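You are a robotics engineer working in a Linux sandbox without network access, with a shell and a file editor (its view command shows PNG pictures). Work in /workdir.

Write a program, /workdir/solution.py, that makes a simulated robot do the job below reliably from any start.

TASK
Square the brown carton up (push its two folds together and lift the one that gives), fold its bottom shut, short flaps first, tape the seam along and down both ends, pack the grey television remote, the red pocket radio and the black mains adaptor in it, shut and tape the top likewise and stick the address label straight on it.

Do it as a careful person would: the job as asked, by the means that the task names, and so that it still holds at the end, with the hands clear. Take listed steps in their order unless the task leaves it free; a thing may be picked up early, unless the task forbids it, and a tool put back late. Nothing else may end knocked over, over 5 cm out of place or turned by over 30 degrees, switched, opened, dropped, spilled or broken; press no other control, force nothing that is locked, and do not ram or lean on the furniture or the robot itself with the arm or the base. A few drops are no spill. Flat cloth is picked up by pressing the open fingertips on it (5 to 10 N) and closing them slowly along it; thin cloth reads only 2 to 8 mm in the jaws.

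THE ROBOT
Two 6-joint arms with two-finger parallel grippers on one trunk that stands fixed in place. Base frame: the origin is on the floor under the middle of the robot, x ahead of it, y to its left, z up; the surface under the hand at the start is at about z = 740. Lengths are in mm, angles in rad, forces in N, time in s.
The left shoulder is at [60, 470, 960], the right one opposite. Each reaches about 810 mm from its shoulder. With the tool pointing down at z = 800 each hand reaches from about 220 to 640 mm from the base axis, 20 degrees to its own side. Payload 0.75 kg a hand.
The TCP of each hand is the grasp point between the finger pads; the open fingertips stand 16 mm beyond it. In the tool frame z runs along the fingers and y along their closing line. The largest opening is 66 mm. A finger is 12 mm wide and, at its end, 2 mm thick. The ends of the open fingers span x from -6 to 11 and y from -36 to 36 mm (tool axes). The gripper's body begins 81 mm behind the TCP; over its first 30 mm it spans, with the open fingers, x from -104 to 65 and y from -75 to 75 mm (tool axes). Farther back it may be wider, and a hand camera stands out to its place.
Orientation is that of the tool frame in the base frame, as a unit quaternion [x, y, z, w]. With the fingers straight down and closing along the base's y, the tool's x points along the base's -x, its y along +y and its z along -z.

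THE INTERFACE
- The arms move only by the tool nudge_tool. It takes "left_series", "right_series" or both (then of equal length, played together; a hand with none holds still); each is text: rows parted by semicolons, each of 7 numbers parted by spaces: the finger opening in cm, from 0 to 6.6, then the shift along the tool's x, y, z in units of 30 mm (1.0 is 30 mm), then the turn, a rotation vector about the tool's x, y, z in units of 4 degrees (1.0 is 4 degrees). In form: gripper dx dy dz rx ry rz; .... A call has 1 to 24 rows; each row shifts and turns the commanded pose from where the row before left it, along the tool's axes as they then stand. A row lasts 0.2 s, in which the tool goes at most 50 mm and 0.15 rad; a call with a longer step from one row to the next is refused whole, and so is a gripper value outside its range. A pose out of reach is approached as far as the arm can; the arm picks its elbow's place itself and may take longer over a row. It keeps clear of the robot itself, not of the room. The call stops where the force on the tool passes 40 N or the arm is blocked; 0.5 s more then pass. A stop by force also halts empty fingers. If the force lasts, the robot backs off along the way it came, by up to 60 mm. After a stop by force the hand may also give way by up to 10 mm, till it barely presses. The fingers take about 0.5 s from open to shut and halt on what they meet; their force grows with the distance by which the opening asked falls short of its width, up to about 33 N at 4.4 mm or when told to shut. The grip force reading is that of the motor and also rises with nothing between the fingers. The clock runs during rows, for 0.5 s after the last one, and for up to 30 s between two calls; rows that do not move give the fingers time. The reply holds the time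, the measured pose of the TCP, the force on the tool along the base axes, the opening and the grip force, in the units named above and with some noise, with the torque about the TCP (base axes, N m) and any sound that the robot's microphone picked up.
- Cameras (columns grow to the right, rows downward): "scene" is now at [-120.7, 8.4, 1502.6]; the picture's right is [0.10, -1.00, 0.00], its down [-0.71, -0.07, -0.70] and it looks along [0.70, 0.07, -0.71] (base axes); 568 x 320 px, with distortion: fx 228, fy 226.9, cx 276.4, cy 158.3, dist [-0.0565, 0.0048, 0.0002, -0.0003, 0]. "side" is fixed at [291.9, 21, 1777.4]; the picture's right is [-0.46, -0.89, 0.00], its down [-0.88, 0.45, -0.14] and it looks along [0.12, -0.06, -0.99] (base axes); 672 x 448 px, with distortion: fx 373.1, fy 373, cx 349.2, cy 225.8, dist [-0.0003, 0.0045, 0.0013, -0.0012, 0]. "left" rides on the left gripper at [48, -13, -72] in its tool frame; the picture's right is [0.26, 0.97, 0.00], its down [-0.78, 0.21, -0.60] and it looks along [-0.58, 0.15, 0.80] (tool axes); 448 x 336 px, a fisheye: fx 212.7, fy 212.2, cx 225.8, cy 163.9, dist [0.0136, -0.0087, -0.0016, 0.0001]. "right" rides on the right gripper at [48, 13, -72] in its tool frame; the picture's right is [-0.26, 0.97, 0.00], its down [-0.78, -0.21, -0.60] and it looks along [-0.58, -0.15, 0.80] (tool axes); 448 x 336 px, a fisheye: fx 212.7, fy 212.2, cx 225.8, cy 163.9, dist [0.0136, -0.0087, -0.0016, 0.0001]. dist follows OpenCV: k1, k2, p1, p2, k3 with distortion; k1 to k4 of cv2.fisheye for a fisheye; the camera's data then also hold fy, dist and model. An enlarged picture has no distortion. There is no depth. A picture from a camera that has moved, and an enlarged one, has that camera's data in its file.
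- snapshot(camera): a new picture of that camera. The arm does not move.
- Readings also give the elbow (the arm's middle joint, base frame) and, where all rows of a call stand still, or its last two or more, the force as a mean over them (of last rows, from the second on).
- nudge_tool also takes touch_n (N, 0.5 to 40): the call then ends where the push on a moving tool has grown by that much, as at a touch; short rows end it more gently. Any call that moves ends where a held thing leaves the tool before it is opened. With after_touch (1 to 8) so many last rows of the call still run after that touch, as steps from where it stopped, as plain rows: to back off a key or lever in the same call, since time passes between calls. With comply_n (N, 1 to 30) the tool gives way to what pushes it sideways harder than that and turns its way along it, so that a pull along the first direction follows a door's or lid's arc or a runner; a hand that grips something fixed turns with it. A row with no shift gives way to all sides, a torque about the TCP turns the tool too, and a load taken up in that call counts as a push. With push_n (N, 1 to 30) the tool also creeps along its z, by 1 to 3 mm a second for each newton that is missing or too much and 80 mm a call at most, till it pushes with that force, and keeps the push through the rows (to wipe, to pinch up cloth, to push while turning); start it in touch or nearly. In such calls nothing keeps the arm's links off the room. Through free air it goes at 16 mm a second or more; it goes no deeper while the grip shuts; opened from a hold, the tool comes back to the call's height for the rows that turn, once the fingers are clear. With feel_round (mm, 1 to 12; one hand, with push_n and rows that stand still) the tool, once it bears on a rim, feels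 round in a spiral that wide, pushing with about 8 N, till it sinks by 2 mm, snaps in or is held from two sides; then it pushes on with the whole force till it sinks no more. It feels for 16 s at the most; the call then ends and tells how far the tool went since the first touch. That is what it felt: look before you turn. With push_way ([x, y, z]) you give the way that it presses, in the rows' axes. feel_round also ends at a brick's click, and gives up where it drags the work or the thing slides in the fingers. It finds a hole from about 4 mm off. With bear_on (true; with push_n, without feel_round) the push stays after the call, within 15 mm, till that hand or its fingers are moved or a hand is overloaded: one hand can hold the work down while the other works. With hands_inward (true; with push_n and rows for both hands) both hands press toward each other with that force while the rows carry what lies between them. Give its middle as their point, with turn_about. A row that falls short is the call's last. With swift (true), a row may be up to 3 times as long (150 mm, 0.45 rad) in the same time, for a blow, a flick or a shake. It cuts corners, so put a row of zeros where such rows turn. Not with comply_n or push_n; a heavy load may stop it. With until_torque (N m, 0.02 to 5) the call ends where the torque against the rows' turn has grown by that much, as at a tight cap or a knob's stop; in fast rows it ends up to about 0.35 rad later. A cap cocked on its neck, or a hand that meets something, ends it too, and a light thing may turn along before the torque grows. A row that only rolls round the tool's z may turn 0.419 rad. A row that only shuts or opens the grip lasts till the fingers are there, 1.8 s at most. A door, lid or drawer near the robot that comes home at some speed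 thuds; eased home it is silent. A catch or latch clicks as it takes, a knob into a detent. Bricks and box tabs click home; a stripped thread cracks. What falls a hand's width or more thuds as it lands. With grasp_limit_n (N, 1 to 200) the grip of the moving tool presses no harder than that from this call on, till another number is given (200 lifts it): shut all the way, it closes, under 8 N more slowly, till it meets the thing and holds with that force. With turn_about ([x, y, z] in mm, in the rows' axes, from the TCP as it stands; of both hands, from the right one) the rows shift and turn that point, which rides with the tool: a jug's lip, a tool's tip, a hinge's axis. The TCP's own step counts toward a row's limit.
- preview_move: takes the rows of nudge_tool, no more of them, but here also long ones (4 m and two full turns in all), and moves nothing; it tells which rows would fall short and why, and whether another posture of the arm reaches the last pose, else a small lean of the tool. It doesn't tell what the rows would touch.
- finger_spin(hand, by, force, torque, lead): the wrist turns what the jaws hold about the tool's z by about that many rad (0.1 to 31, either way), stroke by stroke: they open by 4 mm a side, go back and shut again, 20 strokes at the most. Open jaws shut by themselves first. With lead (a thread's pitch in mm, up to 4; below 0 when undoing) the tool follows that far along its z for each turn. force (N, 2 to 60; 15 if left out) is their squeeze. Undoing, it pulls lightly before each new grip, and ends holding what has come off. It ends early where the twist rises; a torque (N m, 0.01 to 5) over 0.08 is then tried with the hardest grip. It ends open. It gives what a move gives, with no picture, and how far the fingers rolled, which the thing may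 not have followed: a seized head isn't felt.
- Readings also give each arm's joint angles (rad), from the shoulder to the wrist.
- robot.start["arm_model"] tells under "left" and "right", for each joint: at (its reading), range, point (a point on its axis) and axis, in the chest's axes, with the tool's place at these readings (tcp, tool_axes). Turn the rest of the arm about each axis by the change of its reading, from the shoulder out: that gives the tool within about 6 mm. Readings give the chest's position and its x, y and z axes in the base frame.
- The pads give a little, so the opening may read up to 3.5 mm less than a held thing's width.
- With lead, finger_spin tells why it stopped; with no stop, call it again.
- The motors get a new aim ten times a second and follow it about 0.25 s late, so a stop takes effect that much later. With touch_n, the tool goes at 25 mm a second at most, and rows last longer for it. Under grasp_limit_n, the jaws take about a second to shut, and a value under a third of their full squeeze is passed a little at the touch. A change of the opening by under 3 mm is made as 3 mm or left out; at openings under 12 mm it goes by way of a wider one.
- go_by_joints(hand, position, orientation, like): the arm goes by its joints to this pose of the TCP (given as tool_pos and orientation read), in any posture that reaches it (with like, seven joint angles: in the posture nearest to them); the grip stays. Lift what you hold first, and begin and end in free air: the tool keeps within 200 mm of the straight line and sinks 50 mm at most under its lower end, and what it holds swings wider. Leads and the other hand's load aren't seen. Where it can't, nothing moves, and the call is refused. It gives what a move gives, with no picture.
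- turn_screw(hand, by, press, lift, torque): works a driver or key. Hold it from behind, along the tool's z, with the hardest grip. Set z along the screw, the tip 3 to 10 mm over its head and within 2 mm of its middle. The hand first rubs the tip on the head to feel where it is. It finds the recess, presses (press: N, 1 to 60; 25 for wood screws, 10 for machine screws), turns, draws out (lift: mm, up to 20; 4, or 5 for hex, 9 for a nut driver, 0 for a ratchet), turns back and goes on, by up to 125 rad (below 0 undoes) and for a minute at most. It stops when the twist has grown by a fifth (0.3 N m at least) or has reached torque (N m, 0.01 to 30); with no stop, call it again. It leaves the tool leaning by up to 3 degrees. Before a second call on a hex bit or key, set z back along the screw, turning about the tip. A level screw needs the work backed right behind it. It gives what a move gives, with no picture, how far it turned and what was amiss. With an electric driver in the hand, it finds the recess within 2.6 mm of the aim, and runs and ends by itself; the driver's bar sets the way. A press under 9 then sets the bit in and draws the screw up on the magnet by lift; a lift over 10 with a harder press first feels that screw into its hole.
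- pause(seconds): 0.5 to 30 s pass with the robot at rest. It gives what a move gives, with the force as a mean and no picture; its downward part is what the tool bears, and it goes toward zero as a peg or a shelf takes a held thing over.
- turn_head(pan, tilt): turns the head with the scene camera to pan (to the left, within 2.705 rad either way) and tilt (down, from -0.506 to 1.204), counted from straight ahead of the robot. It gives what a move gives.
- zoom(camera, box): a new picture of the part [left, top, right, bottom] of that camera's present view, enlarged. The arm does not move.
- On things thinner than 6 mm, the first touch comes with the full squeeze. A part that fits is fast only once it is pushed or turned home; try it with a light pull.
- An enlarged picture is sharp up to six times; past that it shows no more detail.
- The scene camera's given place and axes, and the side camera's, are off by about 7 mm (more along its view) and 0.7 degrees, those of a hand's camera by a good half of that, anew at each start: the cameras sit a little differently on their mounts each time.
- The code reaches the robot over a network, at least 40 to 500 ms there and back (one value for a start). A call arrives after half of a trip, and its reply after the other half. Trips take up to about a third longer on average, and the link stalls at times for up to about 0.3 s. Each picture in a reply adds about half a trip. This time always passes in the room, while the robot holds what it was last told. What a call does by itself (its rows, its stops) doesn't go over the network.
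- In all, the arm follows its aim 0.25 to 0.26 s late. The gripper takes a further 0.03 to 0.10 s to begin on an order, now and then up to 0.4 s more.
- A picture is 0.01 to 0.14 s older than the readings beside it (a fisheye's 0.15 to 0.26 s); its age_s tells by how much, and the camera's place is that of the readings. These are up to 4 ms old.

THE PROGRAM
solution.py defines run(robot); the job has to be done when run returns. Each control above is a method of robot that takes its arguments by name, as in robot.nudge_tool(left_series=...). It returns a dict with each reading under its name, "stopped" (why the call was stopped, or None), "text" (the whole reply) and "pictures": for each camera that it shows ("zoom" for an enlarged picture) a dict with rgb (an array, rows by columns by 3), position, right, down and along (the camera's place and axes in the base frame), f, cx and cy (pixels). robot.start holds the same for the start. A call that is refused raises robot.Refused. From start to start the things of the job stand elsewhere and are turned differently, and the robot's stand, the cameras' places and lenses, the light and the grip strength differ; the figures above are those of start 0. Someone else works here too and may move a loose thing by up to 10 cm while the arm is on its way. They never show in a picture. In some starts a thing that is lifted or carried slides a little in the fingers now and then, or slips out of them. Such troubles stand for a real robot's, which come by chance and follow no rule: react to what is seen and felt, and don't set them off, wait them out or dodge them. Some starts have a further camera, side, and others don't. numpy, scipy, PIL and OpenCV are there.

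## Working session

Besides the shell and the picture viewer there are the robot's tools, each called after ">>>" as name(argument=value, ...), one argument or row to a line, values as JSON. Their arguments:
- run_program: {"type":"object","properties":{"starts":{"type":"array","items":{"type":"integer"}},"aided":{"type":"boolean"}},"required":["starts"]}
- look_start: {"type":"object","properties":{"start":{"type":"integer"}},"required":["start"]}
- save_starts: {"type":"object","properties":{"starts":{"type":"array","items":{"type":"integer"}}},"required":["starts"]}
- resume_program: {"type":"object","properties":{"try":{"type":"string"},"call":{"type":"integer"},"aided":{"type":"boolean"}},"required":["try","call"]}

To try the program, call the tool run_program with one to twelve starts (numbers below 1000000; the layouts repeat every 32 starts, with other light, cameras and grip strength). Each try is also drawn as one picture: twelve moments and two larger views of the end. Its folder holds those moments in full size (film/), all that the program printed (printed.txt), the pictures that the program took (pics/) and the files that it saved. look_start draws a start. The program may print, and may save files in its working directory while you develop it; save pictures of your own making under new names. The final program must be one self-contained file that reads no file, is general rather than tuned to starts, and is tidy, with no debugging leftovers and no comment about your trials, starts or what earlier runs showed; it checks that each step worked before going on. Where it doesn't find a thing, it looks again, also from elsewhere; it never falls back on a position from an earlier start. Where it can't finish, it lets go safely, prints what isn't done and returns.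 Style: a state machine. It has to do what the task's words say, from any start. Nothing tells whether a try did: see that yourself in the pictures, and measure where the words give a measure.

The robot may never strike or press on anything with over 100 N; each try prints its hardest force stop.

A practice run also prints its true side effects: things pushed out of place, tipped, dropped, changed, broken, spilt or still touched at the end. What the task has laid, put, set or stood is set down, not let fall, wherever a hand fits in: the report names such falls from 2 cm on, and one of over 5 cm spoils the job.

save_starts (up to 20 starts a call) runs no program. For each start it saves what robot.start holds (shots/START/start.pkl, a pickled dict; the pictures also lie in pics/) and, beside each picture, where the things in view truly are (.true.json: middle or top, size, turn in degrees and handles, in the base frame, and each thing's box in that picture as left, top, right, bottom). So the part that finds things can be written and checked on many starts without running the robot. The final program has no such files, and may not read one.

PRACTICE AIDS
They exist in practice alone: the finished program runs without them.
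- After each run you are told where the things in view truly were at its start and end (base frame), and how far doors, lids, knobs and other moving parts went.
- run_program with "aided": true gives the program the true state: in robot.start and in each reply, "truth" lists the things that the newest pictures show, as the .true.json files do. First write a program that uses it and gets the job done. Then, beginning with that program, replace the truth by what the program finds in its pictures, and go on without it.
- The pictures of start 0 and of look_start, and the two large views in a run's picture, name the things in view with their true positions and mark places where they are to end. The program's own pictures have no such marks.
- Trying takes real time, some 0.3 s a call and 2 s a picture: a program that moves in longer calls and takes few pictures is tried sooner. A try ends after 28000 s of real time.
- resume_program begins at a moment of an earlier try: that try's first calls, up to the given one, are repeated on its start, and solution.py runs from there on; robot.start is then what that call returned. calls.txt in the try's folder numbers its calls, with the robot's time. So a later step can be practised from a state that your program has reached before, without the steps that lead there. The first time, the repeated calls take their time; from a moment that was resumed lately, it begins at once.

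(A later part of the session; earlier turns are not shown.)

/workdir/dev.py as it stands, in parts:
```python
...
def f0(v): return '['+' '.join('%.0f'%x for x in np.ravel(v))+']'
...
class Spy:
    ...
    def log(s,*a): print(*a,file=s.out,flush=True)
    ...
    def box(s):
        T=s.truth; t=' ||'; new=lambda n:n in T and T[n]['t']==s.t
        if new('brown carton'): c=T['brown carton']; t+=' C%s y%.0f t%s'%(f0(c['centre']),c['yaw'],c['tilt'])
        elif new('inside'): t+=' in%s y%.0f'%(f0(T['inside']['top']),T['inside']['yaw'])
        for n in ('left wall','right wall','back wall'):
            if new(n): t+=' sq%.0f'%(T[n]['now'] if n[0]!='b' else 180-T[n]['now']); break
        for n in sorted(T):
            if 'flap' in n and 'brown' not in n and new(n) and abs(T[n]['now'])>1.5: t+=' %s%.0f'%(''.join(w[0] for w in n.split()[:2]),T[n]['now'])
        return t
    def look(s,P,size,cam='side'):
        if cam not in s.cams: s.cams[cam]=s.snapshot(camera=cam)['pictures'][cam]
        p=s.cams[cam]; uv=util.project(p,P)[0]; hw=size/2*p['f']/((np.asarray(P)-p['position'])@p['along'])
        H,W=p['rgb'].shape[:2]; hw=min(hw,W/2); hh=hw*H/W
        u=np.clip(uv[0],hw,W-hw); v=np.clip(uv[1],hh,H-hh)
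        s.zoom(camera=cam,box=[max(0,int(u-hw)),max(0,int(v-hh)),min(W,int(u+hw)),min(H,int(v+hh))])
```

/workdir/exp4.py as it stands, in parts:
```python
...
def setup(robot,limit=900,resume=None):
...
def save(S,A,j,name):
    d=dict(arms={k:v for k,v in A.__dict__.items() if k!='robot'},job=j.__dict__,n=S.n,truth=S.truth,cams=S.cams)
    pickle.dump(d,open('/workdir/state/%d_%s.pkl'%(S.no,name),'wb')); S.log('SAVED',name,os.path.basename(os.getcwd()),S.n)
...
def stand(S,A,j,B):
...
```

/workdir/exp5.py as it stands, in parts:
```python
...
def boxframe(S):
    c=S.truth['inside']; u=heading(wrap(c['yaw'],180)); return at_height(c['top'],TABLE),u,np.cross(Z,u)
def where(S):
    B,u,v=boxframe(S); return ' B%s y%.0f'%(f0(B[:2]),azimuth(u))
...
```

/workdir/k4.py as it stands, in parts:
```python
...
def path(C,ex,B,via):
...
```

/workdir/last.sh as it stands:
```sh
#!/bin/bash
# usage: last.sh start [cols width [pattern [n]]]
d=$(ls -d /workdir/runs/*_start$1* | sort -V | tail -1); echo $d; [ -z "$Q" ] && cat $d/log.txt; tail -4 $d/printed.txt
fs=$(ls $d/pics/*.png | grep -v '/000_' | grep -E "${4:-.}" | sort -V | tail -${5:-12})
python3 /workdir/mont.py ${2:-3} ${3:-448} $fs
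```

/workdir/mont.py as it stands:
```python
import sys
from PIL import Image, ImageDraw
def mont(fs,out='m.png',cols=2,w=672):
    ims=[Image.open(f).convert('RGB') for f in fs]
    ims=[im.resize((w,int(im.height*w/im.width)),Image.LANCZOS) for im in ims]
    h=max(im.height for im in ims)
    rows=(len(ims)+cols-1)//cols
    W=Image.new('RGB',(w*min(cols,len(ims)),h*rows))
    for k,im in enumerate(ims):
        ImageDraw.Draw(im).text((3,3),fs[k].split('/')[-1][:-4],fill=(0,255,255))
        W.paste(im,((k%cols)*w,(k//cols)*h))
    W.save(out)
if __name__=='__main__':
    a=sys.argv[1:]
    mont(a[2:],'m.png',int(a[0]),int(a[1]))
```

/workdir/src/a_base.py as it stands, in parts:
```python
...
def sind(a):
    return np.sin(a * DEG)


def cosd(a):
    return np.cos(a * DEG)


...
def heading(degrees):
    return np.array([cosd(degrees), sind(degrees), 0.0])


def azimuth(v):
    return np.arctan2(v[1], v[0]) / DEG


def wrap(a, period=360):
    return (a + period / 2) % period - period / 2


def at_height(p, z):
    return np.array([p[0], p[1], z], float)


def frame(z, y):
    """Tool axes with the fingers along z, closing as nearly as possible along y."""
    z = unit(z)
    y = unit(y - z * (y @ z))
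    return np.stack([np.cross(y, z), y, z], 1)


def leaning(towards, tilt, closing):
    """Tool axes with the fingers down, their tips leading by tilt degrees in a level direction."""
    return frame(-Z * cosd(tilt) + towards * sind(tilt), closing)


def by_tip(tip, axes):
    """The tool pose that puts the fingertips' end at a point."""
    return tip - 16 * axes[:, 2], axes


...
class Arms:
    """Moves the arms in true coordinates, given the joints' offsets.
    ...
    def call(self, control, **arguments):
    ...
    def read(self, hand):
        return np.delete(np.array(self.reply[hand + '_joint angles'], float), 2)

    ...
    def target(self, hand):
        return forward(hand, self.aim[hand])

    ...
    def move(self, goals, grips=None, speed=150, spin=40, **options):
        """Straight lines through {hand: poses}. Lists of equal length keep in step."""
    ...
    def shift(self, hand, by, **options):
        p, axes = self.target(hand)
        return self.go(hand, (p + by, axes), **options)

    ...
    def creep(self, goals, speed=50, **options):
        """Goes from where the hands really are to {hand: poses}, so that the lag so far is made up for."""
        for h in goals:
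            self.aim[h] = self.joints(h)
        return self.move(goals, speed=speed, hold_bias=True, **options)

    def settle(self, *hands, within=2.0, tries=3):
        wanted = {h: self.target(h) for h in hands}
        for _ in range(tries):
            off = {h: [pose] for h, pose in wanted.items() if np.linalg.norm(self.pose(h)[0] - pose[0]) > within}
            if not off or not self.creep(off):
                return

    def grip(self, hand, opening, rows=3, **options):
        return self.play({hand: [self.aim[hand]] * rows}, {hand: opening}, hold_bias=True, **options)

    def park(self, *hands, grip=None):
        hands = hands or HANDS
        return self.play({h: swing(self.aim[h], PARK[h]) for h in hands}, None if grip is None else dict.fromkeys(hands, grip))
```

View /workdir/m.png

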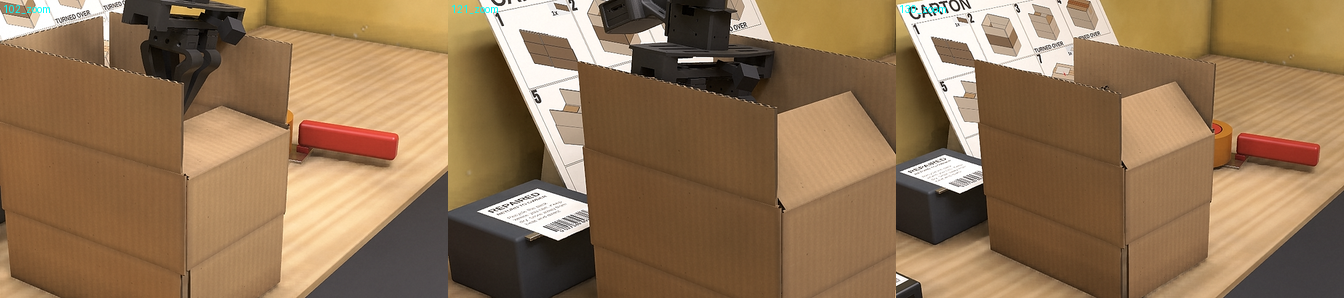

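```bash
cd /workdir && cat >> exp5.py <<'E'
def short(S,A,side,top=903,hold=5,sgn=-1,amax=48):
    B,u,v=boxframe(S); out=side*u; Hn=at_height(B+110*out,top)
    d=lambda a:Z*cosd(a)-out*sind(a); n=lambda a:out*cosd(a)+Z*sind(a)
    def pose(a,r,t,w,off=0):
        """outer fingertip on the flap's outer face at angle a, radius r; tool tilt t; opening w"""
        R=frame(-d(t),sgn*u)
        return by_tip(Hn+r*d(a)+3.5*n(a)-w/2*n(t)+off*v,R)
    def rep(tag): S.rep(tag,['right']); S.log('        rel',f0([(Hn-A.tip('right'))@out,A.tip('right')[2]-top]),where(S))
    R=frame(-Z,sgn*u)
    A.fly({'right':by_tip(Hn+110*Z,R)},{'right':50}); A.go('right',by_tip(Hn+2*out+58*Z,R)); A.creep({'right':[by_tip(Hn+2*out+52*Z,R)]}); rep('over')
    A.grip('right',0); rep('pinch')
    A.go('right',*[pose(a,52,a,3.5) for a in np.linspace(0,amax,7)[1:]],hold_bias=True); rep('turned'); S.look(Hn,400)
    A.go('right',pose(amax,52,amax-8,24),grip=24,hold_bias=True); rep('open')
    A.go('right',pose(amax+5,52,amax-20,45),grip=45,hold_bias=True); rep('open2')
    A.go('right',pose(amax+14,50,0,45),hold_bias=True); rep('upright')
    A.go('right',pose(80,48,0,45),pose(100,46,0,45),speed=80,hold_bias=True); rep('flat')
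    A.go('right',by_tip(Hn-60*out+60*Z,R),by_tip(Hn-14*out+60*Z,R),grip=52); rep('above')
    A.go('right',by_tip(Hn-15*out+10*Z,R),speed=90); rep('press')
    A.creep({'right':[by_tip(Hn-15*out-22*Z,R)]}); rep('deep')
    for w in (40,32,26,20):
        A.go('right',by_tip(Hn-(w/2-3.5)*out-22*Z,R),grip=w,hold_bias=True); A.grip('right',w,rows=2); rep('w%d g%.0f'%(w,A.reply['right_grip_force']))
    S.look(Hn,400); A.call('pause',seconds=hold); rep('held')
    A.grip('right',40); rep('loose'); A.go('right',by_tip(Hn-12*out+110*Z,R)); rep('off'); A.call('pause',seconds=3); S.rep('rest',[])
E
cat > solution.py <<'E'
import sys; sys.path.insert(0,'/workdir')
from exp5 import *
def run(robot):
    S,A,j=setup(robot,500,'stood')
    try:
        short(S,A,-1); short(S,A,1,hold=1)
        A.park('right'); S.look((380,-130,900),500); save(S,A,j,'short')
    except Exception: S.log(traceback.format_exc()[-600:])
E
```

```text
(no output)
```

>>> resume_program(
  try="016_start13",
  call=63,
  aided=true,
)

```text
start 13: the program ran to its end; ended at 126 s after 26 calls; force stops 1, the hardest at 41 N; side effects: none; picture: runs/018_start13/film.png
truly, at the start (base frame, mm): brown carton middle [383.0, -131.0, 742.0], turned -88.0 degrees; grey television remote middle [367.0, 111.0, 750.0], turned -88.0 degrees; brown carton inside top [343.0, -132.0, 818.0], turned -88.0 degrees; red pocket radio middle [323.0, 44.0, 754.0], turned 89.0 degrees; black mains adaptor middle [545.0, 80.0, 755.0], turned -90.0 degrees; address label middle [629.0, -100.0, 815.0], turned -90.0 degrees; brown carton back wall middle [388.0, -280.0, 751.0], turned to 178.0 degrees (shut 90.0, open 0.0); brown carton back bottom flap middle [304.0, -283.0, 751.0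], turned to 0.0 degrees (shut 90.0, open 0.0); brown carton front bottom flap middle [299.0, -133.0, 742.0], turned to 0.0 degrees (shut 90.0, open 0.0); brown carton left wall middle [381.0, -96.0, 748.0], turned to 2.0 degrees (shut 90.0, open 0.0); brown carton back top flap middle [471.0, -278.0, 751.0], turned to 0.0 degrees (shut 90.0, open 0.0); brown carton right bottom flap middle [309.0, -318.0, 744.0], turned to -0.0 degrees (shut 90.0, open 0.0); brown carton left bottom flap middle [302.0, -98.0, 748.0], turned to 0.0 degrees (shut 90.0, open 0.0); brown carton front top flap middle [466.0, -128.0, 742.0], turned to 0.0 degrees (shut 90.0, open 0.0); brown carton left top flap middle [461.0, -93.0, 748.0], turned to 0.0 degrees (shut 90.0, open 0.0); label feeder middle [655.0, -100.0, 777.0], turned -90.0 degrees
truly, at the end (base frame, mm): brown carton middle [361.0, -52.0, 861.0], turned -174.0 degrees; grey television remote middle [367.0, 111.0, 750.0], turned -88.0 degrees; brown carton inside top [368.0, -128.0, 901.0], turned -174.0 degrees; red pocket radio middle [319.0, 57.0, 754.0], turned 92.0 degrees; black mains adaptor middle [545.0, 80.0, 755.0], turned -90.0 degrees; address label middle [629.0, -100.0, 815.0], turned -90.0 degrees; brown carton right bottom flap middle [274.0, -139.0, 936.0], turned to 31.7 degrees (shut 90.0, open 0.0); brown carton front bottom flap middle [361.0, -53.0, 945.0], turned to 0.5 degrees (shut 90.0, open 0.0); brown carton back bottom flap middle [370.0, -205.0, 945.0], turned to 1.1 degrees (shut 90.0, open 0.0); brown carton right wall middle [254.0, -140.0, 861.0], turned to 87.6 degrees (shut 90.0, open 0.0); brown carton back wall middle [370.0, -206.0, 861.0], turned to 92.4 degrees (shut 90.0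, open 0.0); brown carton left bottom flap middle [477.0, -118.0, 941.0], turned to -0.0 degrees (shut 90.0, open 0.0); brown carton right top flap middle [254.0, -140.0, 782.0], turned to 0.1 degrees (shut 90.0, open 0.0); brown carton left wall middle [477.0, -118.0, 861.0], turned to 87.6 degrees (shut 90.0, open 0.0); brown carton front top flap middle [361.0, -51.0, 778.0], turned to -1.2 degrees (shut 90.0, open 0.0); brown carton back top flap middle [370.0, -205.0, 778.0], turned to 1.4 degrees (shut 90.0, open 0.0)
truly, parts that move: brown carton back wall turns from 90 (shut) to 0 (open) degrees: 178 at the start, 90.2 to 178 on the way, 92.4 at the end; brown carton back bottom flap turns from 90 (shut) to 0 (open) degrees: 0 at the start, 0 to 1.3 on the way, 1.1 at the end; brown carton front bottom flap turns from 90 (shut) to 0 (open) degrees: 0 at the start, 0 to 0.6 on the way, 0.5 at the end; brown carton left wall turns from 90 (shut) to 0 (open) degrees: 2 at the start, 2 to 89.8 on the way, 87.6 at the end; brown carton back top flap turns from 90 (shut) to 0 (open) degrees: 0 at the start, -2.2 to 1.5 on the way, 1.4 at the end; brown carton right bottom flap turns from 90 (shut) to 0 (open) degrees: -0 at the start, -0 to 95.3 on the way, 31.7 at the end; brown carton left bottom flap turns from 90 (shut) to 0 (open) degrees: 0 at the start, 0 to 0 on the way, -0 at the end; brown carton front top flap turns from 90 (shut) to 0 (open) degrees: 0 at the start, -1.2 to 2.3 on the way, -1.2 at the end
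```

```bash
cd /workdir && ./last.sh 13 3 448 . 5 | sed 's/|| C[^s]*//' | paste -sd' ' | sed 's/ #/\n#/g; s/  */ /g'
```

```text
/workdir/runs/018_start13
#66 over |R[265 -137 955] e[-0 -1 -0] F[2 2 7] w50 sq88 rel [-2 52] B[377 -135] y1
#67 pinch |R[265 -138 952] e[-0 -1 -3] F[-1 -1 4] w2 sq88 rel [-2 49] B[377 -133] y2
#68 turned |R[301 -136 937] e[-3 1 -2] F[-17 -13 -0] w2 sq90 rb47 rel [34 34] B[378 -131] y2
#70 open |R[310 -135 926] e[-2 1 -7] F[14 13 6] w25 sq89 rb49 rel [43 23] B[381 -130] y2
#71 open2 |R[323 -134 918] e[-3 2 -8] F[14 12 6] w46 sq90 rb55 rel [56 15] B[381 -130] y2
#72 upright |R[330 -135 923] e[-2 1 -7] F[10 12 7] w45 sq90 rb65 rel [63 20] B[381 -130] y2
#73 flat |R[334 -134 903] e[-1 2 4] F[2 4 10] w45 sq90 rb95 rel [67 -0] B[381 -130] y2
#74 above |R[284 -139 956] e[3 -2 -7] F[10 14 2] w52 sq88 rb46 rel [17 53] B[368 -133] y4
#75 press |R[284 -138 919] e[1 -2 6] F[3 3 6] w52 sq88 rb45 rel [16 16] B[368 -133] y4 
#76 STOP stopped in row 4 (right hand): the force on the tool passed its limit at 41 N (the reading
#76 deep |R[282 -127 911] e[0 0 0] F[-1 -1 -1] w53 sq89 rb40 rel [15 8] B[369 -126] y4 
#77 STOP stopped in row 2 (right hand): the held thing left the tool; the commanded pose is now the
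#78 w40 g2 |R[281 -126 911] e[0 0 0] F[-0 -0 2] w39 sq89 bt-2 ft2 rb35 rel [14 8] B[372 -124] y4
#80 w32 g3 |R[280 -126 905] e[0 10 24] F[0 5 32] w32 sq88 rb27 rel [13 2] B[378 -124] y4
#82 w26 g3 |R[280 -126 905] e[3 10 24] F[3 8 32] w27 sq88 bt-2 ft2 rb23 rel [13 2] B[380 -123] y4
#84 w20 g2 |R[277 -125 905] e[4 11 24] F[3 7 30] w19 sq88 bt-2 ft2 rb16 rel [11 2] B[381 -122] y4
#86 held |R[277 -125 905] e[3 11 24] F[1 5 30] w19 sq88 bt-2 ft2 rb16 rel [10 2] B[381 -123] y4
#87 loose |R[277 -126 904] e[3 10 23] F[1 4 27] w40 sq88 bt-2 ft2 rb32 rel [11 1] B[371 -123] y4
#88 off |R[281 -139 1003] e[2 -2 -10] F[-1 -0 -9] w40 sq88 rb32 rel [14 100] B[368 -128] y6
#89 rest sq88 rb32 A.fly({'right':by_tip(Hn+110*Z,R)},{'right':50}); A.go('right',by_tip(Hn+2*out+58*Z,R)); A.creep({'right':[by_tip(Hn+2*out+52*Z,R)]}); rep('over') ~~~~~^^^^^^^^^^^^^^^^^^^^^^^^^^^^^^^^^^^^^^^^^^^ File "/workdir/src/a_base.py", line 257, in fly return self.play({h: swing(self.aim[h], solve(h, *pose)) for h, pose in goals.items()}, grips) ~~~~~^^^^^^^^^^ File "/workdir/src/a_base.py", line 125, in solve raise Trouble('the %s hand does not reach %s' % (hand, np.round(p))) job.Trouble: the right hand does not reach [ 477. -117. 1029.] 
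```

View /workdir/m.png

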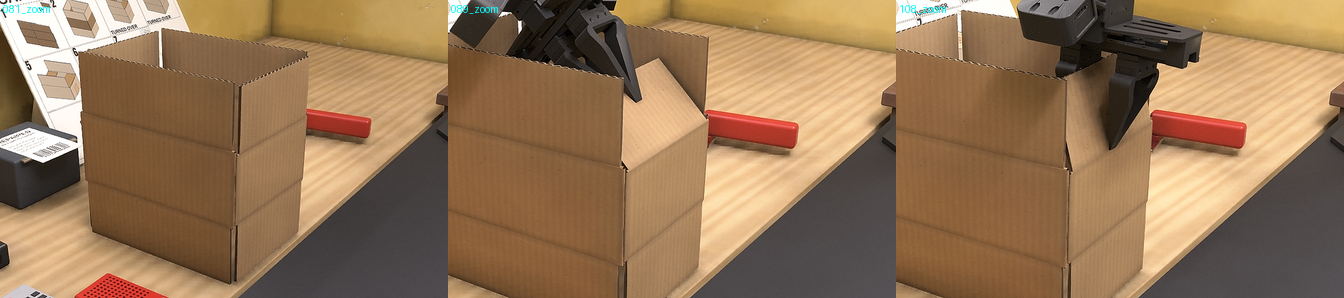

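```bash
cd /workdir && python3 - <<'E'
s=open('exp5.py').read()
s=s.replace("R=frame(-d(t),sgn*u)\n","R=frame(-d(t)+lean*v,sgn*u)\n").replace("R=frame(-Z,sgn*u)","R=frame(-Z+lean*v,sgn*u)")
s=s.replace("Hn=at_height(B+110*out,top)\n    d=","lean=.17 if side>0 else 0; Hn=at_height(B+110*out+(8+70*lean)*v,top)\n    d=")
s=s.replace("by_tip(Hn+110*Z,R)},{'right':50}); A.go('right',by_tip(Hn+2*out+58*Z,R))","by_tip(Hn+100*Z,R)},{'right':50}); A.go('right',by_tip(Hn+2*out+58*Z,R))")
s=s.replace("A.go('right',by_tip(Hn-60*out+60*Z,R),by_tip(Hn-14*out+60*Z,R),grip=52); rep('above')","A.go('right',by_tip(Hn-60*out+30*Z,R),by_tip(Hn-45*out+80*Z,R),by_tip(Hn-10*out+80*Z,R),grip=52); rep('above')")
s=s.replace("by_tip(Hn-15*out+10*Z,R),speed=90)","by_tip(Hn-10*out+10*Z,R),speed=90)").replace("by_tip(Hn-15*out-22*Z,R)]","by_tip(Hn-12*out-22*Z,R)]").replace("by_tip(Hn-12*out+110*Z,R)","by_tip(Hn-12*out+100*Z,R)")
s=s.replace("    def rep(tag): S.rep(tag,['right']); S.log('        rel',f0([(Hn-A.tip('right'))@out,A.tip('right')[2]-top]),where(S))","    def rep(tag): S.rep(tag+' rel'+f0([(Hn-A.tip('right'))@out,A.tip('right')[2]-top]),['right'])")
open('exp5.py','w').write(s)
s=open('dev.py').read()
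a=s.index("        if new('brown carton')"); b=s.index("        for n in ('left wall'")
s=s[:a]+"""        if new('inside'): t+=' in%s y%.0f'%(f0(T['inside']['top']),wrap(T['inside']['yaw'],180))
        elif new('brown carton'): c=T['brown carton']; t+=' C%s y%.0f'%(f0(c['centre']),c['yaw'])
        if new('brown carton'): t+=' t%s'%T['brown carton']['tilt']
"""+s[b:]
open('dev.py','w').write(s)
E
```

```text
(no output)
```

>>> resume_program(
  try="016_start13",
  call=63,
  aided=true,
)

```text
start 13: the program ran to its end; ended at 169 s after 54 calls; force stops 0; side effects: none; picture: runs/019_start13/film.png
truly, at the start (base frame, mm): brown carton middle [383.0, -131.0, 742.0], turned -88.0 degrees; grey television remote middle [367.0, 111.0, 750.0], turned -88.0 degrees; brown carton inside top [343.0, -132.0, 818.0], turned -88.0 degrees; red pocket radio middle [323.0, 44.0, 754.0], turned 89.0 degrees; black mains adaptor middle [545.0, 80.0, 755.0], turned -90.0 degrees; address label middle [629.0, -100.0, 815.0], turned -90.0 degrees; brown carton back wall middle [388.0, -280.0, 751.0], turned to 178.0 degrees (shut 90.0, open 0.0); brown carton back bottom flap middle [304.0, -283.0, 751.0], turned to 0.0 degrees (shut 90.0, open 0.0); brown carton front bottom flap middle [299.0, -133.0, 742.0], turned to 0.0 degrees (shut 90.0, open 0.0); brown carton left wall middle [381.0, -96.0, 748.0], turned to 2.0 degrees (shut 90.0, open 0.0); brown carton back top flap middle [471.0, -278.0, 751.0], turned to 0.0 degrees (shut 90.0, open 0.0); brown carton right bottom flap middle [309.0, -318.0, 744.0], turned to -0.0 degrees (shut 90.0, open 0.0); brown carton left bottom flap middle [302.0, -98.0, 748.0], turned to 0.0 degrees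 (shut 90.0, open 0.0); brown carton front top flap middle [466.0, -128.0, 742.0], turned to 0.0 degrees (shut 90.0, open 0.0); brown carton left top flap middle [461.0, -93.0, 748.0], turned to 0.0 degrees (shut 90.0, open 0.0); label feeder middle [655.0, -100.0, 777.0], turned -90.0 degrees
truly, at the end (base frame, mm): brown carton middle [314.0, -63.0, 861.0], turned -174.0 degrees; grey television remote middle [367.0, 111.0, 750.0], turned -88.0 degrees; brown carton inside top [322.0, -140.0, 901.0], turned -174.0 degrees; red pocket radio middle [319.0, 57.0, 754.0], turned 92.0 degrees; black mains adaptor middle [545.0, 80.0, 755.0], turned -90.0 degrees; address label middle [629.0, -100.0, 815.0], turned -90.0 degrees; red tape gun middle [455.0, -510.0, 769.0], turned 10.0 degrees; brown carton back bottom flap middle [324.0, -216.0, 945.0], turned to 1.2 degrees (shut 90.0, open 0.0); brown carton back wall middle [324.0, -217.0, 861.0], turned to 92.6 degrees (shut 90.0, open 0.0); brown carton right bottom flap middle [246.0, -150.0, 905.0], turned to 87.2 degrees (shut 90.0, open 0.0); brown carton back top flap middle [324.0, -217.0, 778.0], turned to -0.4 degrees (shut 90.0, open 0.0); brown carton left bottom flap middle [417.0, -129.0, 939.0], turned to 20.2 degrees (shut 90.0, open 0.0)
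truly, parts that move: brown carton back wall turns from 90 (shut) to 0 (open) degrees: 178 at the start, 89 to 178 on the way, 92.6 at the end; brown carton back bottom flap turns from 90 (shut) to 0 (open) degrees: 0 at the start, 0 to 1.3 on the way, 1.2 at the end; brown carton front bottom flap turns from 90 (shut) to 0 (open) degrees: 0 at the start, 0 to 0.6 on the way, 0.5 at the end; brown carton left wall turns from 90 (shut) to 0 (open) degrees: 2 at the start, 2 to 91 on the way, 87.4 at the end; brown carton back top flap turns from 90 (shut) to 0 (open) degrees: 0 at the start, -2 to 1.5 on the way, -0.4 at the end; brown carton right bottom flap turns from 90 (shut) to 0 (open) degrees: -0 at the start, -0 to 148.2 on the way, 87.2 at the end; brown carton left bottom flap turns from 90 (shut) to 0 (open) degrees: 0 at the start, 0 to 45.9 on the way, 20.2 at the end; brown carton front top flap turns from 90 (shut) to 0 (open) degrees: 0 at the start, 0 to 2 on the way, 1.2 at the end
```

```bash
cd /workdir && ./last.sh 13 3 448 . 5
```

```text
/workdir/runs/019_start13
#66 over rel[-3 52] |R[264 -129 955] e[-1 -1 0] F[2 2 7] w50 || in[377 -135 901] y1 t90 sq88
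#67 pinch rel[-2 50] |R[265 -130 953] e[-0 -1 -2] F[-1 -1 4] w2 || in[376 -133 901] y2 t90 sq89
#68 turned rel[33 35] |R[300 -128 938] e[-4 1 -1] F[-17 -14 1] w2 || in[376 -132 901] y2 t90 sq90 ft2 rb47
#70 open rel[44 23] |R[311 -127 926] e[-2 1 -7] F[14 13 6] w25 || in[378 -132 901] y2 t90 sq90 ft2 rb51
#71 open2 rel[56 15] |R[322 -127 918] e[-3 2 -9] F[14 13 6] w46 || in[378 -131 901] y2 t90 sq91 ft2 rb56
#72 upright rel[62 19] |R[329 -126 922] e[-3 1 -7] F[10 13 7] w45 || in[378 -132 901] y2 t90 sq91 rb66
#73 flat rel[66 -0] |R[333 -125 903] e[-2 3 4] F[2 4 10] w45 || in[378 -131 901] y2 t90 sq91 ft2 rb95
#74 above rel[11 71] |R[278 -131 974] e[1 -2 -9] F[10 15 3] w52 || in[372 -134 901] y4 t90 sq89 rb48
#75 press rel[11 17] |R[278 -130 920] e[1 -1 7] F[2 4 8] w52 || in[372 -134 901] y4 t90 sq89 rb74
#76 deep rel[13 -22] |R[279 -128 881] e[0 1 -0] F[1 4 9] w52 || in[372 -134 901] y4 t90 sq89 rb119
#78 w40 g2 rel[13 -23] |R[280 -129 880] e[-3 0 -1] F[-7 -6 7] w41 || in[374 -134 901] y4 t90 sq88 rb125
     #79 STOP stopped in row 1 (right hand): the held thing left the tool; the commanded pose is now the
#80 w32 g4 rel[14 -24] |R[280 -129 879] e[0 0 0] F[-2 -4 -1] w32 || in[379 -134 901] y4 t90 sq88 rb133
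     #81 STOP stopped in row 1 (right hand): the held thing left the tool; the commanded pose is now the
#82 w26 g2 rel[13 -24] |R[280 -128 879] e[-0 -0 1] F[-2 -4 0] w26 || in[382 -133 901] y4 t90 sq88 rb139
#84 w20 g1 rel[9 -24] |R[276 -128 879] e[2 1 -2] F[9 12 1] w20 || in[381 -133 904] y4 t90 sq88 rb148
#86 held rel[8 -24] |R[275 -129 879] e[1 0 -2] F[6 8 1] w20 || in[380 -133 903] y4 t90 sq88 rb148
#87 loose rel[8 -23] |R[275 -129 880] e[2 0 -1] F[5 7 -1] w40 || in[383 -133 901] y4 t90 sq88 rb138
#88 off rel[12 90] |R[279 -132 993] e[1 -3 -10] F[-1 -0 -8] w40 || in[371 -134 901] y6 t90 sq88 rb88
#89 rest || in[371 -134 901] y6 t90 sq88 rb88
#92 over rel[-2 51] |R[481 -103 954] e[0 -0 -1] F[24 19 6] w50 || in[371 -134 901] y6 t90 sq88 rb88
#93 pinch rel[-1 52] |R[480 -103 955] e[-1 -0 0] F[24 19 6] w2 || in[372 -138 901] y8 t90 sq88 rb87
#94 turned rel[37 44] |R[442 -110 947] e[1 -3 8] F[10 11 1] w3 || in[368 -135 906] y5 t94 sq87 bt-2 lb46 rb87
#96 open rel[48 36] |R[431 -110 939] e[-3 -3 6] F[-1 -2 -6] w24 || in[355 -138 901] y4 t90 sq88 lb34 rb87
#97 open2 rel[61 41] |R[418 -112 944] e[-1 -3 17] F[-10 -12 -3] w45 || in[346 -139 901] y4 t90 sq87 lb22 rb87
#98 upright rel[65 45] |R[414 -113 948] e[-0 -4 18] F[-13 -11 -4] w45 || in[345 -139 901] y5 t90 sq88 lb24 rb87
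#99 flat rel[62 25] |R[417 -110 928] e[5 -1 30] F[6 4 12] w46 || in[344 -139 901] y5 t90 sq87 lb34 rb87
#100 above rel[12 80] |R[467 -105 983] e[-2 -1 -0] F[-21 -16 -9] w52 || in[337 -140 901] y5 t90 sq89 lb20 rb87
#101 press rel[9 15] |R[469 -103 918] e[1 1 5] F[8 7 6] w51 || in[335 -140 901] y5 t90 sq88 lb24 rb87
#102 deep rel[10 -13] |R[468 -103 890] e[2 1 9] F[15 10 18] w51 || in[324 -140 902] y6 t90 sq87 lb24 rb87
#104 w40 g0 rel[14 -16] |R[464 -103 887] e[2 1 6] F[14 10 15] w39 || in[325 -140 903] y6 t90 sq87 lb30 rb87
#106 w32 g0 rel[15 -18] |R[464 -104 885] e[-2 0 4] F[-15 -11 5] w32 || in[327 -140 904] y6 t90 sq87 lb33 rb87
#108 w26 g0 rel[11 -19] |R[467 -104 884] e[-2 0 3] F[-15 -12 4] w26 || in[332 -139 907] y6 t90 sq87 lb36 rb87
#110 w20 g0 rel[10 -21] |R[468 -104 882] e[-3 -0 1] F[-16 -13 4] w20 || in[335 -138 908] y6 t90 sq87 ft2 lb37 rb87
#112 held rel[10 -20] |R[469 -103 883] e[-3 -0 2] F[-14 -12 4] w20 || in[335 -138 908] y6 t90 sq87 ft2 lb37 rb87
#113 loose rel[9 -17] |R[469 -103 886] e[-3 0 5] F[-17 -13 4] w40 || in[329 -139 905] y6 t90 sq87 ft2 lb32 rb87
#114 off rel[13 91] |R[465 -106 994] e[-1 -1 -9] F[-12 -9 -9] w40 || in[322 -140 901] y6 t90 sq87 lb20 rb87
#115 rest || in[322 -140 901] y6 t90 sq87 lb20 rb87
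SAVED short 019_start13 117
```

```bash
cd /workdir && mkdir -p lag && cat >> dev.py <<'E'
_series=Arms.series; _call=Arms.call
def series(self,hand,path):
    self.__dict__.setdefault('_p',{})[hand]=np.array([self.sent[hand]]+list(path)); return _series(self,hand,path)
def call(self,control,**k):
    before={h:self.read(h) for h in HANDS}; r=_call(self,control,**k)
    if control=='nudge_tool' and not r['stopped']:
        with open('/workdir/lag/%s.pkl'%os.path.basename(os.getcwd()),'ab') as f:
            for h,p in self._p.items(): pickle.dump((h,p,before[h],self.read(h),self.robot.n,r[h+'_ft_force']),f)
    self._p={}; return r
Arms.series=series; Arms.call=call
E
cat > exp6.py <<'E'
from exp5 import *
def short(S,A,side,top=903,hold=3,sgn=-1,amax=50):
    B,u,v=boxframe(S); out=side*u; lean=.12 if side>0 else 0; Hn=at_height(B+110*out+(8+70*lean)*v,top)
    d=lambda a:Z*cosd(a)-out*sind(a); n=lambda a:out*cosd(a)+Z*sind(a)
    def pose(a,r,t,w,dz=0):
        R=frame(-d(t)+lean*v,sgn*u)
        return by_tip(Hn+r*d(a)+3.5*n(a)-w/2*n(t)+dz*Z,R)
    def rep(tag): S.rep(tag+' rel'+f0([(Hn-A.tip('right'))@out,A.tip('right')[2]-top]),['right'])
    def cr(*poses,grip=None,**k): A.creep({'right':list(poses)},grips=None if grip is None else {'right':grip},**k)
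    R=frame(-Z+lean*v,sgn*u)
    A.fly({'right':by_tip(Hn+100*Z,R)},{'right':50}); A.go('right',by_tip(Hn+2*out+58*Z,R)); cr(by_tip(Hn+2*out+52*Z,R)); rep('over')
    A.grip('right',0); rep('pinch')
    cr(*[pose(a,52,a,3.5,-1) for a in (8,16,25)]); rep('half')
    cr(*[pose(a,52,a,3.5,-2) for a in (33,41,amax)]); rep('turned')
    cr(pose(amax+3,52,amax-8,24,-2),grip=24); rep('open')
    cr(pose(amax+10,52,amax-20,45,-2),grip=45); rep('open2')
    cr(pose(amax+20,50,0,45)); rep('upright')
    cr(pose(85,48,0,45),pose(105,46,0,45),speed=80); rep('flat')
    A.go('right',by_tip(Hn-60*out+30*Z,R),by_tip(Hn-45*out+80*Z,R),by_tip(Hn-10*out+80*Z,R),grip=52); rep('above')
    A.go('right',by_tip(Hn-10*out+10*Z,R),speed=90); rep('press')
    cr(by_tip(Hn-12*out-23*Z,R)); rep('deep')
    A.go('right',by_tip(Hn-8*out-23*Z,R),grip=21,hold_bias=True); A.grip('right',21,rows=2); rep('squeezed')
    A.call('pause',seconds=hold)
    A.grip('right',40); A.go('right',by_tip(Hn-12*out+100*Z,R)); rep('off')
def long(S,A,top=907.5,hold=3):
    B,u,v=boxframe(S); T=at_height(B,top)
    lead=heading(azimuth(u)-55); cl=np.cross(Z,lead)
    RL=leaning(lead,40,-cl); RR=leaning(v,35,u); gl=60
    def right(a,r=55,off=0): return by_tip(T-35*u*0+(-75+r*sind(a)-(9.5+off)*cosd(a))*v+(r*cosd(a)+3.5*sind(a))*Z,RR)
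    def left(a,r=55,off=0):
        tip=T-(-75+r*sind(a)-(9.5+off)*cosd(a))*v+(r*cosd(a)+3.5*sind(a))*Z
        return by_tip(tip+gl/2*cl-20*u,RL)
    A.fly({'left':by_tip(left(0,off=40)[0]+30*Z,RL),'right':by_tip(right(0,off=40)[0]+30*Z,RR)},{'left':gl,'right':50})
    A.move({'left':[left(0,off=20)],'right':[right(0,off=20)]}); A.creep({'left':[left(0,off=5)],'right':[right(0,off=5)]}); S.rep('beside')
    for a in (20,40,60,80):
        A.creep({'left':[left(a-10),left(a)],'right':[right(a-10),right(a)]},speed=70); S.rep('fold%d'%a)
        if a==40: S.look(T,450)
    A.creep({'left':[left(82)],'right':[right(94)]}); S.rep('rightdown'); S.look(T,450)
    A.creep({'left':[by_tip(T-70*u+11*Z,RL)]}); S.rep('across')
    A.creep({'left':[by_tip(T-70*u-1*Z,RL)]}); S.rep('holding')
    A.shift('right',60*Z-40*v); A.park('right',grip=66); S.rep('rightoff'); S.look(T,450)
E
cat > solution.py <<'E'
import sys; sys.path.insert(0,'/workdir')
from exp6 import *
def run(robot):
    S,A,j=setup(robot,600,'sq')
    try:
        stand(S,A,j,(375,-195)); save(S,A,j,'stood')
        short(S,A,-1); short(S,A,1)
        A.park('right'); S.look((380,-190,900),500); save(S,A,j,'short')
        long(S,A); save(S,A,j,'long')
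    except Exception: S.log(traceback.format_exc()[-600:])
E
```

```text
(no output)
```

>>> resume_program(
  try="015_start13",
  call=42,
  aided=true,
)

```text
start 13: the program ran to its end; ended at 178 s after 75 calls; force stops 0; side effects: parcel back bottom is still touched; parcel front bottom is still touched; picture: runs/020_start13/film.png
truly, at the start (base frame, mm): brown carton middle [383.0, -131.0, 742.0], turned -88.0 degrees; grey television remote middle [367.0, 111.0, 750.0], turned -88.0 degrees; brown carton inside top [343.0, -132.0, 818.0], turned -88.0 degrees; red pocket radio middle [323.0, 44.0, 754.0], turned 89.0 degrees; black mains adaptor middle [545.0, 80.0, 755.0], turned -90.0 degrees; address label middle [629.0, -100.0, 815.0], turned -90.0 degrees; brown carton back wall middle [388.0, -280.0, 751.0], turned to 178.0 degrees (shut 90.0, open 0.0); brown carton back bottom flap middle [304.0, -283.0, 751.0], turned to 0.0 degrees (shut 90.0, open 0.0); brown carton front bottom flap middle [299.0, -133.0, 742.0], turned to 0.0 degrees (shut 90.0, open 0.0); brown carton left wall middle [381.0, -96.0, 748.0], turned to 2.0 degrees (shut 90.0, open 0.0); brown carton back top flap middle [471.0, -278.0, 751.0], turned to 0.0 degrees (shut 90.0, open 0.0); brown carton right bottom flap middle [309.0, -318.0, 744.0], turned to -0.0 degrees (shut 90.0, open 0.0); brown carton left bottom flap middle [302.0, -98.0, 748.0], turned to 0.0 degrees (shut 90.0, open 0.0); brown carton front top flap middle [466.0, -128.0, 742.0], turned to 0.0 degrees (shut 90.0, open 0.0); brown carton left top flap middle [461.0, -93.0, 748.0], turned to 0.0 degrees (shut 90.0, open 0.0); label feeder middle [655.0, -100.0, 777.0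], turned -90.0 degrees
truly, at the end (base frame, mm): brown carton middle [354.0, -97.0, 861.0], turned -177.0 degrees; grey television remote middle [367.0, 111.0, 750.0], turned -88.0 degrees; brown carton inside top [358.0, -174.0, 901.0], turned -177.0 degrees; red pocket radio middle [319.0, 57.0, 754.0], turned 92.0 degrees; black mains adaptor middle [545.0, 80.0, 755.0], turned -90.0 degrees; address label middle [629.0, -100.0, 815.0], turned -90.0 degrees; brown carton right bottom flap middle [287.0, -177.0, 903.0], turned to 90.0 degrees (shut 90.0, open 0.0); brown carton right wall middle [249.0, -180.0, 861.0], turned to 91.5 degrees (shut 90.0, open 0.0); brown carton front bottom flap middle [356.0, -136.0, 907.0], turned to 90.3 degrees (shut 90.0, open 0.0); brown carton back bottom flap middle [364.0, -213.0, 907.0], turned to 89.6 degrees (shut 90.0, open 0.0); brown carton back wall middle [366.0, -251.0, 861.0], turned to 88.5 degrees (shut 90.0, open 0.0); brown carton left bottom flap middle [434.0, -171.0, 903.0], turned to 90.0 degrees (shut 90.0, open 0.0); brown carton right top flap middle [249.0, -180.0, 781.0], turned to 0.1 degrees (shut 90.0, open 0.0); brown carton front top flap middle [355.0, -98.0, 778.0], turned to 0.6 degrees (shut 90.0, open 0.0); brown carton back top flap middle [366.0, -250.0, 778.0], turned to 0.5 degrees (shut 90.0, open 0.0); brown carton left wall middle [472.0, -168.0, 861.0], turned to 91.5 degrees (shut 90.0, open 0.0)
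truly, parts that move: brown carton back wall turns from 90 (shut) to 0 (open) degrees: 178 at the start, 88.5 to 178 on the way, 88.5 at the end; brown carton back bottom flap turns from 90 (shut) to 0 (open) degrees: 0 at the start, -7.8 to 90.3 on the way, 89.6 at the end; brown carton front bottom flap turns from 90 (shut) to 0 (open) degrees: 0 at the start, 0 to 90.3 on the way, 90.3 at the end; brown carton left wall turns from 90 (shut) to 0 (open) degrees: 2 at the start, 2 to 91.5 on the way, 91.5 at the end; brown carton back top flap turns from 90 (shut) to 0 (open) degrees: 0 at the start, -2.2 to 1.6 on the way, 0.5 at the end; brown carton right bottom flap turns from 90 (shut) to 0 (open) degrees: -0 at the start, -0.1 to 145.1 on the way, 90 at the end; brown carton left bottom flap turns from 90 (shut) to 0 (open) degrees: 0 at the start, -0.6 to 150 on the way, 90 at the end; brown carton front top flap turns from 90 (shut) to 0 (open) degrees: 0 at the start, 0 to 2.7 on the way, 0.6 at the end
```

```bash
cd /workdir && ./last.sh 13 2 560 . 4 | tail -n +15 | grep -v '^{'
```

```text
#63 parked || in[375 -179 901] y1 t90 sq87
SAVED stood 020_start13 63
#66 over rel[-1 53] |R[264 -173 956] e[0 -0 1] F[2 2 6] w50 || in[375 -179 901] y1 t90 sq87
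#67 pinch rel[-2 50] |R[263 -174 953] e[0 -1 -2] F[1 2 7] w2 || in[377 -175 901] y3 t90 sq88
#68 half rel[17 46] |R[282 -172 949] e[-3 1 -0] F[-13 -10 -0] w2 || in[376 -172 901] y4 t90 sq88 rb24
#69 turned rel[39 33] |R[304 -172 936] e[0 0 1] F[-16 -10 2] w2 || in[382 -172 901] y4 t90 sq87 rb49
#70 open rel[51 19] |R[315 -172 922] e[3 0 -6] F[15 11 5] w25 || in[385 -171 901] y4 t90 sq87 rb56
#71 open2 rel[60 15] |R[325 -171 918] e[-3 0 -0] F[12 12 6] w46 || in[388 -171 901] y4 t90 sq87 rb54
#72 upright rel[70 23] |R[335 -170 926] e[1 1 3] F[10 10 6] w45 || in[391 -171 901] y4 t90 sq87 rb61
#73 flat rel[72 2] |R[337 -172 905] e[4 -1 11] F[4 4 9] w45 || in[388 -173 903] y3 t90 sq88 rb92
#74 above rel[12 75] |R[277 -176 978] e[2 -3 -5] F[9 13 4] w52 || in[376 -177 901] y4 t90 sq87 rb46
#75 press rel[14 17] |R[279 -173 920] e[4 -0 7] F[2 2 9] w52 || in[376 -176 901] y4 t90 sq87 rb72
#76 deep rel[11 -21] |R[276 -173 882] e[-1 -1 2] F[2 4 9] w52 || in[376 -177 901] y4 t90 sq88 rb121
     #77 STOP stopped in row 1 (right hand): the held thing left the tool; the commanded pose is now the
#78 squeezed rel[9 -22] |R[274 -173 881] e[0 0 0] F[1 0 1] w20 || in[380 -176 901] y4 t90 sq87 rb145
#81 off rel[10 88] |R[275 -173 991] e[-1 -0 -12] F[0 -0 -8] w40 || in[370 -177 901] y5 t90 sq87 rb88
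#84 over rel[-1 47] |R[480 -153 950] e[-0 -2 -5] F[9 7 5] w50 || in[370 -177 901] y5 t90 sq87 rb88
#85 pinch rel[-2 47] |R[480 -153 950] e[0 -2 -5] F[8 6 8] w2 || in[372 -181 901] y7 t90 sq88 rb86
#86 half rel[19 44] |R[460 -155 947] e[2 -2 -3] F[14 11 5] w2 || in[370 -182 901] y7 t90 sq88 bt2 lb23 rb86
#87 turned rel[39 35] |R[439 -154 938] e[-0 1 2] F[9 9 1] w3 || in[366 -179 902] y6 t91 sq87 lb49 rb86
#88 open rel[53 23] |R[426 -154 926] e[-4 1 -1] F[0 -1 -3] w25 || in[359 -180 901] y6 t90 sq88 lb51 rb86
#89 open2 rel[65 24] |R[413 -156 927] e[-2 1 8] F[-7 -9 1] w45 || in[351 -182 901] y7 t90 sq87 lb39 rb85
#90 upright rel[66 25] |R[412 -157 928] e[2 0 5] F[-10 -8 4] w45 || in[351 -182 901] y7 t90 sq87 lb49 rb85
#91 flat rel[61 9] |R[417 -152 912] e[6 4 17] F[3 1 23] w46 || in[359 -178 906] y7 t90 sq87 bt-2 ft3 lb78 rb85
#92 above rel[14 80] |R[464 -154 983] e[-4 -2 0] F[-18 -13 -7] w52 || in[352 -182 901] y7 t90 sq87 lb48 rb85
#93 press rel[7 19] |R[471 -151 922] e[3 1 9] F[4 3 8] w52 || in[352 -182 901] y7 t90 sq87 lb51 rb85
#94 deep rel[15 -21] |R[464 -151 882] e[-3 1 2] F[3 2 11] w52 || in[357 -181 904] y7 t90 sq87 lb136 rb85
#96 squeezed rel[13 -25] |R[465 -151 878] e[-5 1 -2] F[-14 -9 3] w20 || in[365 -178 901] y5 t90 sq88 lb150 rb85
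#99 off rel[13 82] |R[465 -152 985] e[-1 0 -18] F[-2 -2 -7] w40 || in[372 -178 901] y4 t90 sq87 lb97 rb85
SAVED short 020_start13 101
#105 beside |L[371 -71 963] e[2 0 0] F[-9 18 -4] w60 |R[375 -267 961] e[-3 1 -1] F[-6 -3 2] w50 || in[372 -175 902] y5 t90 sq87 lb95 rb85
#106 fold20 |L[372 -93 961] e[1 2 1] F[-11 26 -3] w60 |R[379 -249 957] e[2 -6 -4] F[-11 -12 0] w50 || in[372 -173 901] y4 t90 sq88 bb16 fb18 lb89 rb85
#107 fold40 |L[373 -112 951] e[1 2 -1] F[-12 29 -3] w60 |R[377 -228 952] e[1 -3 1] F[-10 -13 -1] w50 || in[371 -172 901] y4 t90 sq89 bb36 fb38 lb89 rb86
#109 fold60 |L[375 -129 943] e[2 -1 5] F[-10 28 0] w59 |R[377 -208 941] e[3 2 3] F[3 -8 9] w51 || in[371 -170 901] y4 t90 sq89 bb55 fb58 lb89 rb88
#110 fold80 |L[375 -137 923] e[1 1 2] F[-8 24 3] w60 |R[374 -196 925] e[0 4 4] F[4 -5 10] w50 || in[371 -169 901] y4 t90 sq89 bb76 fb79 ft2 lb89 rb89
#111 rightdown |L[374 -142 923] e[0 -3 4] F[5 -4 8] w60 |R[373 -195 911] e[-0 3 4] F[4 -3 13] w50 || in[371 -170 901] y4 t90 sq89 bb90 fb80 lb90 rb90
#113 across |L[307 -179 917] e[4 4 -2] F[-6 28 1] w60 |R[372 -193 911] e[-1 4 4] F[2 -3 11] w50 || in[363 -170 901] y5 t90 sq91 bb90 fb84 ft2 lb90 rb90
#114 holding |L[302 -185 911] e[-1 -2 5] F[3 -3 8] w60 |R[372 -193 911] e[-1 4 4] F[0 -2 11] w50 || in[363 -170 901] y5 t90 sq91 bb90 fb90 lb90 rb90
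#116 rightoff |L[296 -189 912] e[-6 -6 5] F[2 -2 9] w60 |R[329 -537 1044] e[1 2 -11] F[-0 1 -8] w66 || in[358 -174 901] y3 t90 sq92 bb90 fb90 lb90 rb90
SAVED long 020_start13 117
```

View /workdir/m.png

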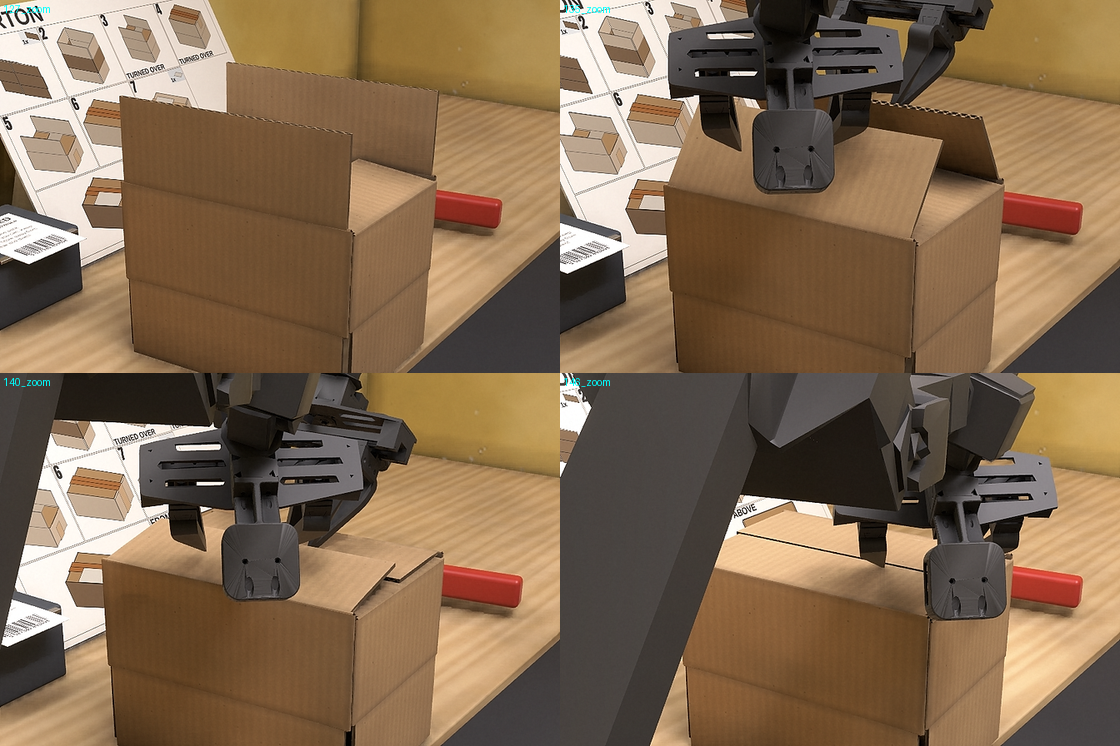

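```bash
cd /workdir && cat > exp7.py <<'E'
from exp6 import *
GRIP=np.array([-188,34,-10.]); M=np.diag([-1.,1,-1])
def tool(N,G): return N+G@GRIP,G@M
def gunG(t,lam):
    u=-Z*cosd(lam)+t*sind(lam); v=-t*cosd(lam)-Z*sind(lam); return np.stack([u,v,np.cross(u,v)],1)
def nose(A): p,R=A.pose('right'); return p-R@M@GRIP
def gunlog(S,A):
    t=S.truth['red tape gun']; p,R=A.pose('right')
    return (' gun c%s h%s'%(f0(R.T@(np.array(t['centre'])-p)),f0(R.T@(np.array(t['handles'][0])-p))) if t['t']==S.t else '')+''.join(' '+k+':'+str(v)[:150] for k,v in S.truth.items() if 'tape' in k and k!='red tape gun')
def take(S,A,j):
    S.look((450,-500,770),400,'scene'); t=S.truth['red tape gun']; G=rot(Z,t['yaw']); N=np.array(t['centre'])+G@[140,-51,1]
    P,R=tool(N,G); j.gun=(N,t['yaw'])
    A.fly({'right':(P+90*Z,R)},{'right':66}); A.shift('right',-60*Z); A.creep({'right':[(P,R)]}); A.settle('right'); S.rep('at',['right'])
    A.grip('right',0,4); S.rep('grip'+gunlog(S,A),['right']); goals=[]
    for k in np.linspace(0,1,13)[1:]:
        Gk=rot(Z,t['yaw']+(-95-t['yaw'])*k)@rot(Y,90*k); Nk=N+(np.array([430,-440,0])-N*[1,1,0])*k
        Nk[2]=740+30*cosd(90*k)+12*sind(90*k)+8*min(1,4*k); goals.append(tool(Nk,Gk))
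    A.go('right',*goals); S.rep('pivot'+gunlog(S,A),['right']); A.shift('right',220*Z); S.rep('up'+gunlog(S,A),['right'])
def tape(S,A,j,top=911,wall=50):
    B,u,v=boxframe(S); T=at_height(B,top); t=-u; L=113.5
    def mv(s,z,lam,tag,look=0,creep=False,**k):
        g=tool(T+s*t+z*Z,gunG(t,lam))
        if creep: A.creep({'right':[g]},**k)
        else: A.go('right',g,**k)
        n=nose(A)-T; S.rep('%s n%s'%(tag,f0([n@t,n@v,n[2]]))+gunlog(S,A))
        if look: S.look(nose(A),look)
    k=dict(speed=50,hold_bias=True)
    mv(-L-40,70,15,'over'); mv(-L-30,-wall,15,'beside',creep=True); mv(-L-16,-wall,15,'near',creep=True)
    mv(-L-8,-wall,15,'touch',300,**k); mv(-L-8,-20,15,'up',**k); mv(-L-8,8,15,'up2',**k); mv(-L+4,18,15,'corner',300,**k)
    mv(-L+25,10,15,'top',creep=True); mv(-40,8,10,'along',300,**k)
    mv(-10,8,5,'mid',**k)
    p,R=A.target('left'); A.go('left',(p+40*Z+30*v,R),by_tip(T+55*v+30*Z,leaning(-v,45,-u)),grip=50); A.creep({'left':[by_tip(T+55*v-4*Z,leaning(-v,45,-u))]}); S.rep('repin')
    mv(50,8,-15,'along2',**k); mv(L-5,8,-45,'end',300,**k); mv(L+8,0,-52,'corner2',**k); mv(L+8,-25,-52,'down',**k); mv(L+8,-wall-5,-52,'down2',300,**k)
    mv(L+8,-wall-5,-35,'tilt',**k); mv(L+12,-wall-5,-20,'tilt2',300,**k); mv(L+40,-wall-5,-35,'away',300,**k); mv(L+50,60,-35,'rise',500,speed=80)
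    S.look(T,400,'scene')
E
cat > solution.py <<'E'
import sys; sys.path.insert(0,'/workdir')
from exp7 import *
def run(robot):
    S,A,j=setup(robot,600,'long')
    try:
        take(S,A,j); save(S,A,j,'gun')
        tape(S,A,j); save(S,A,j,'taped')
    except Exception: S.log(traceback.format_exc()[-600:])
E
```

```text
(no output)
```

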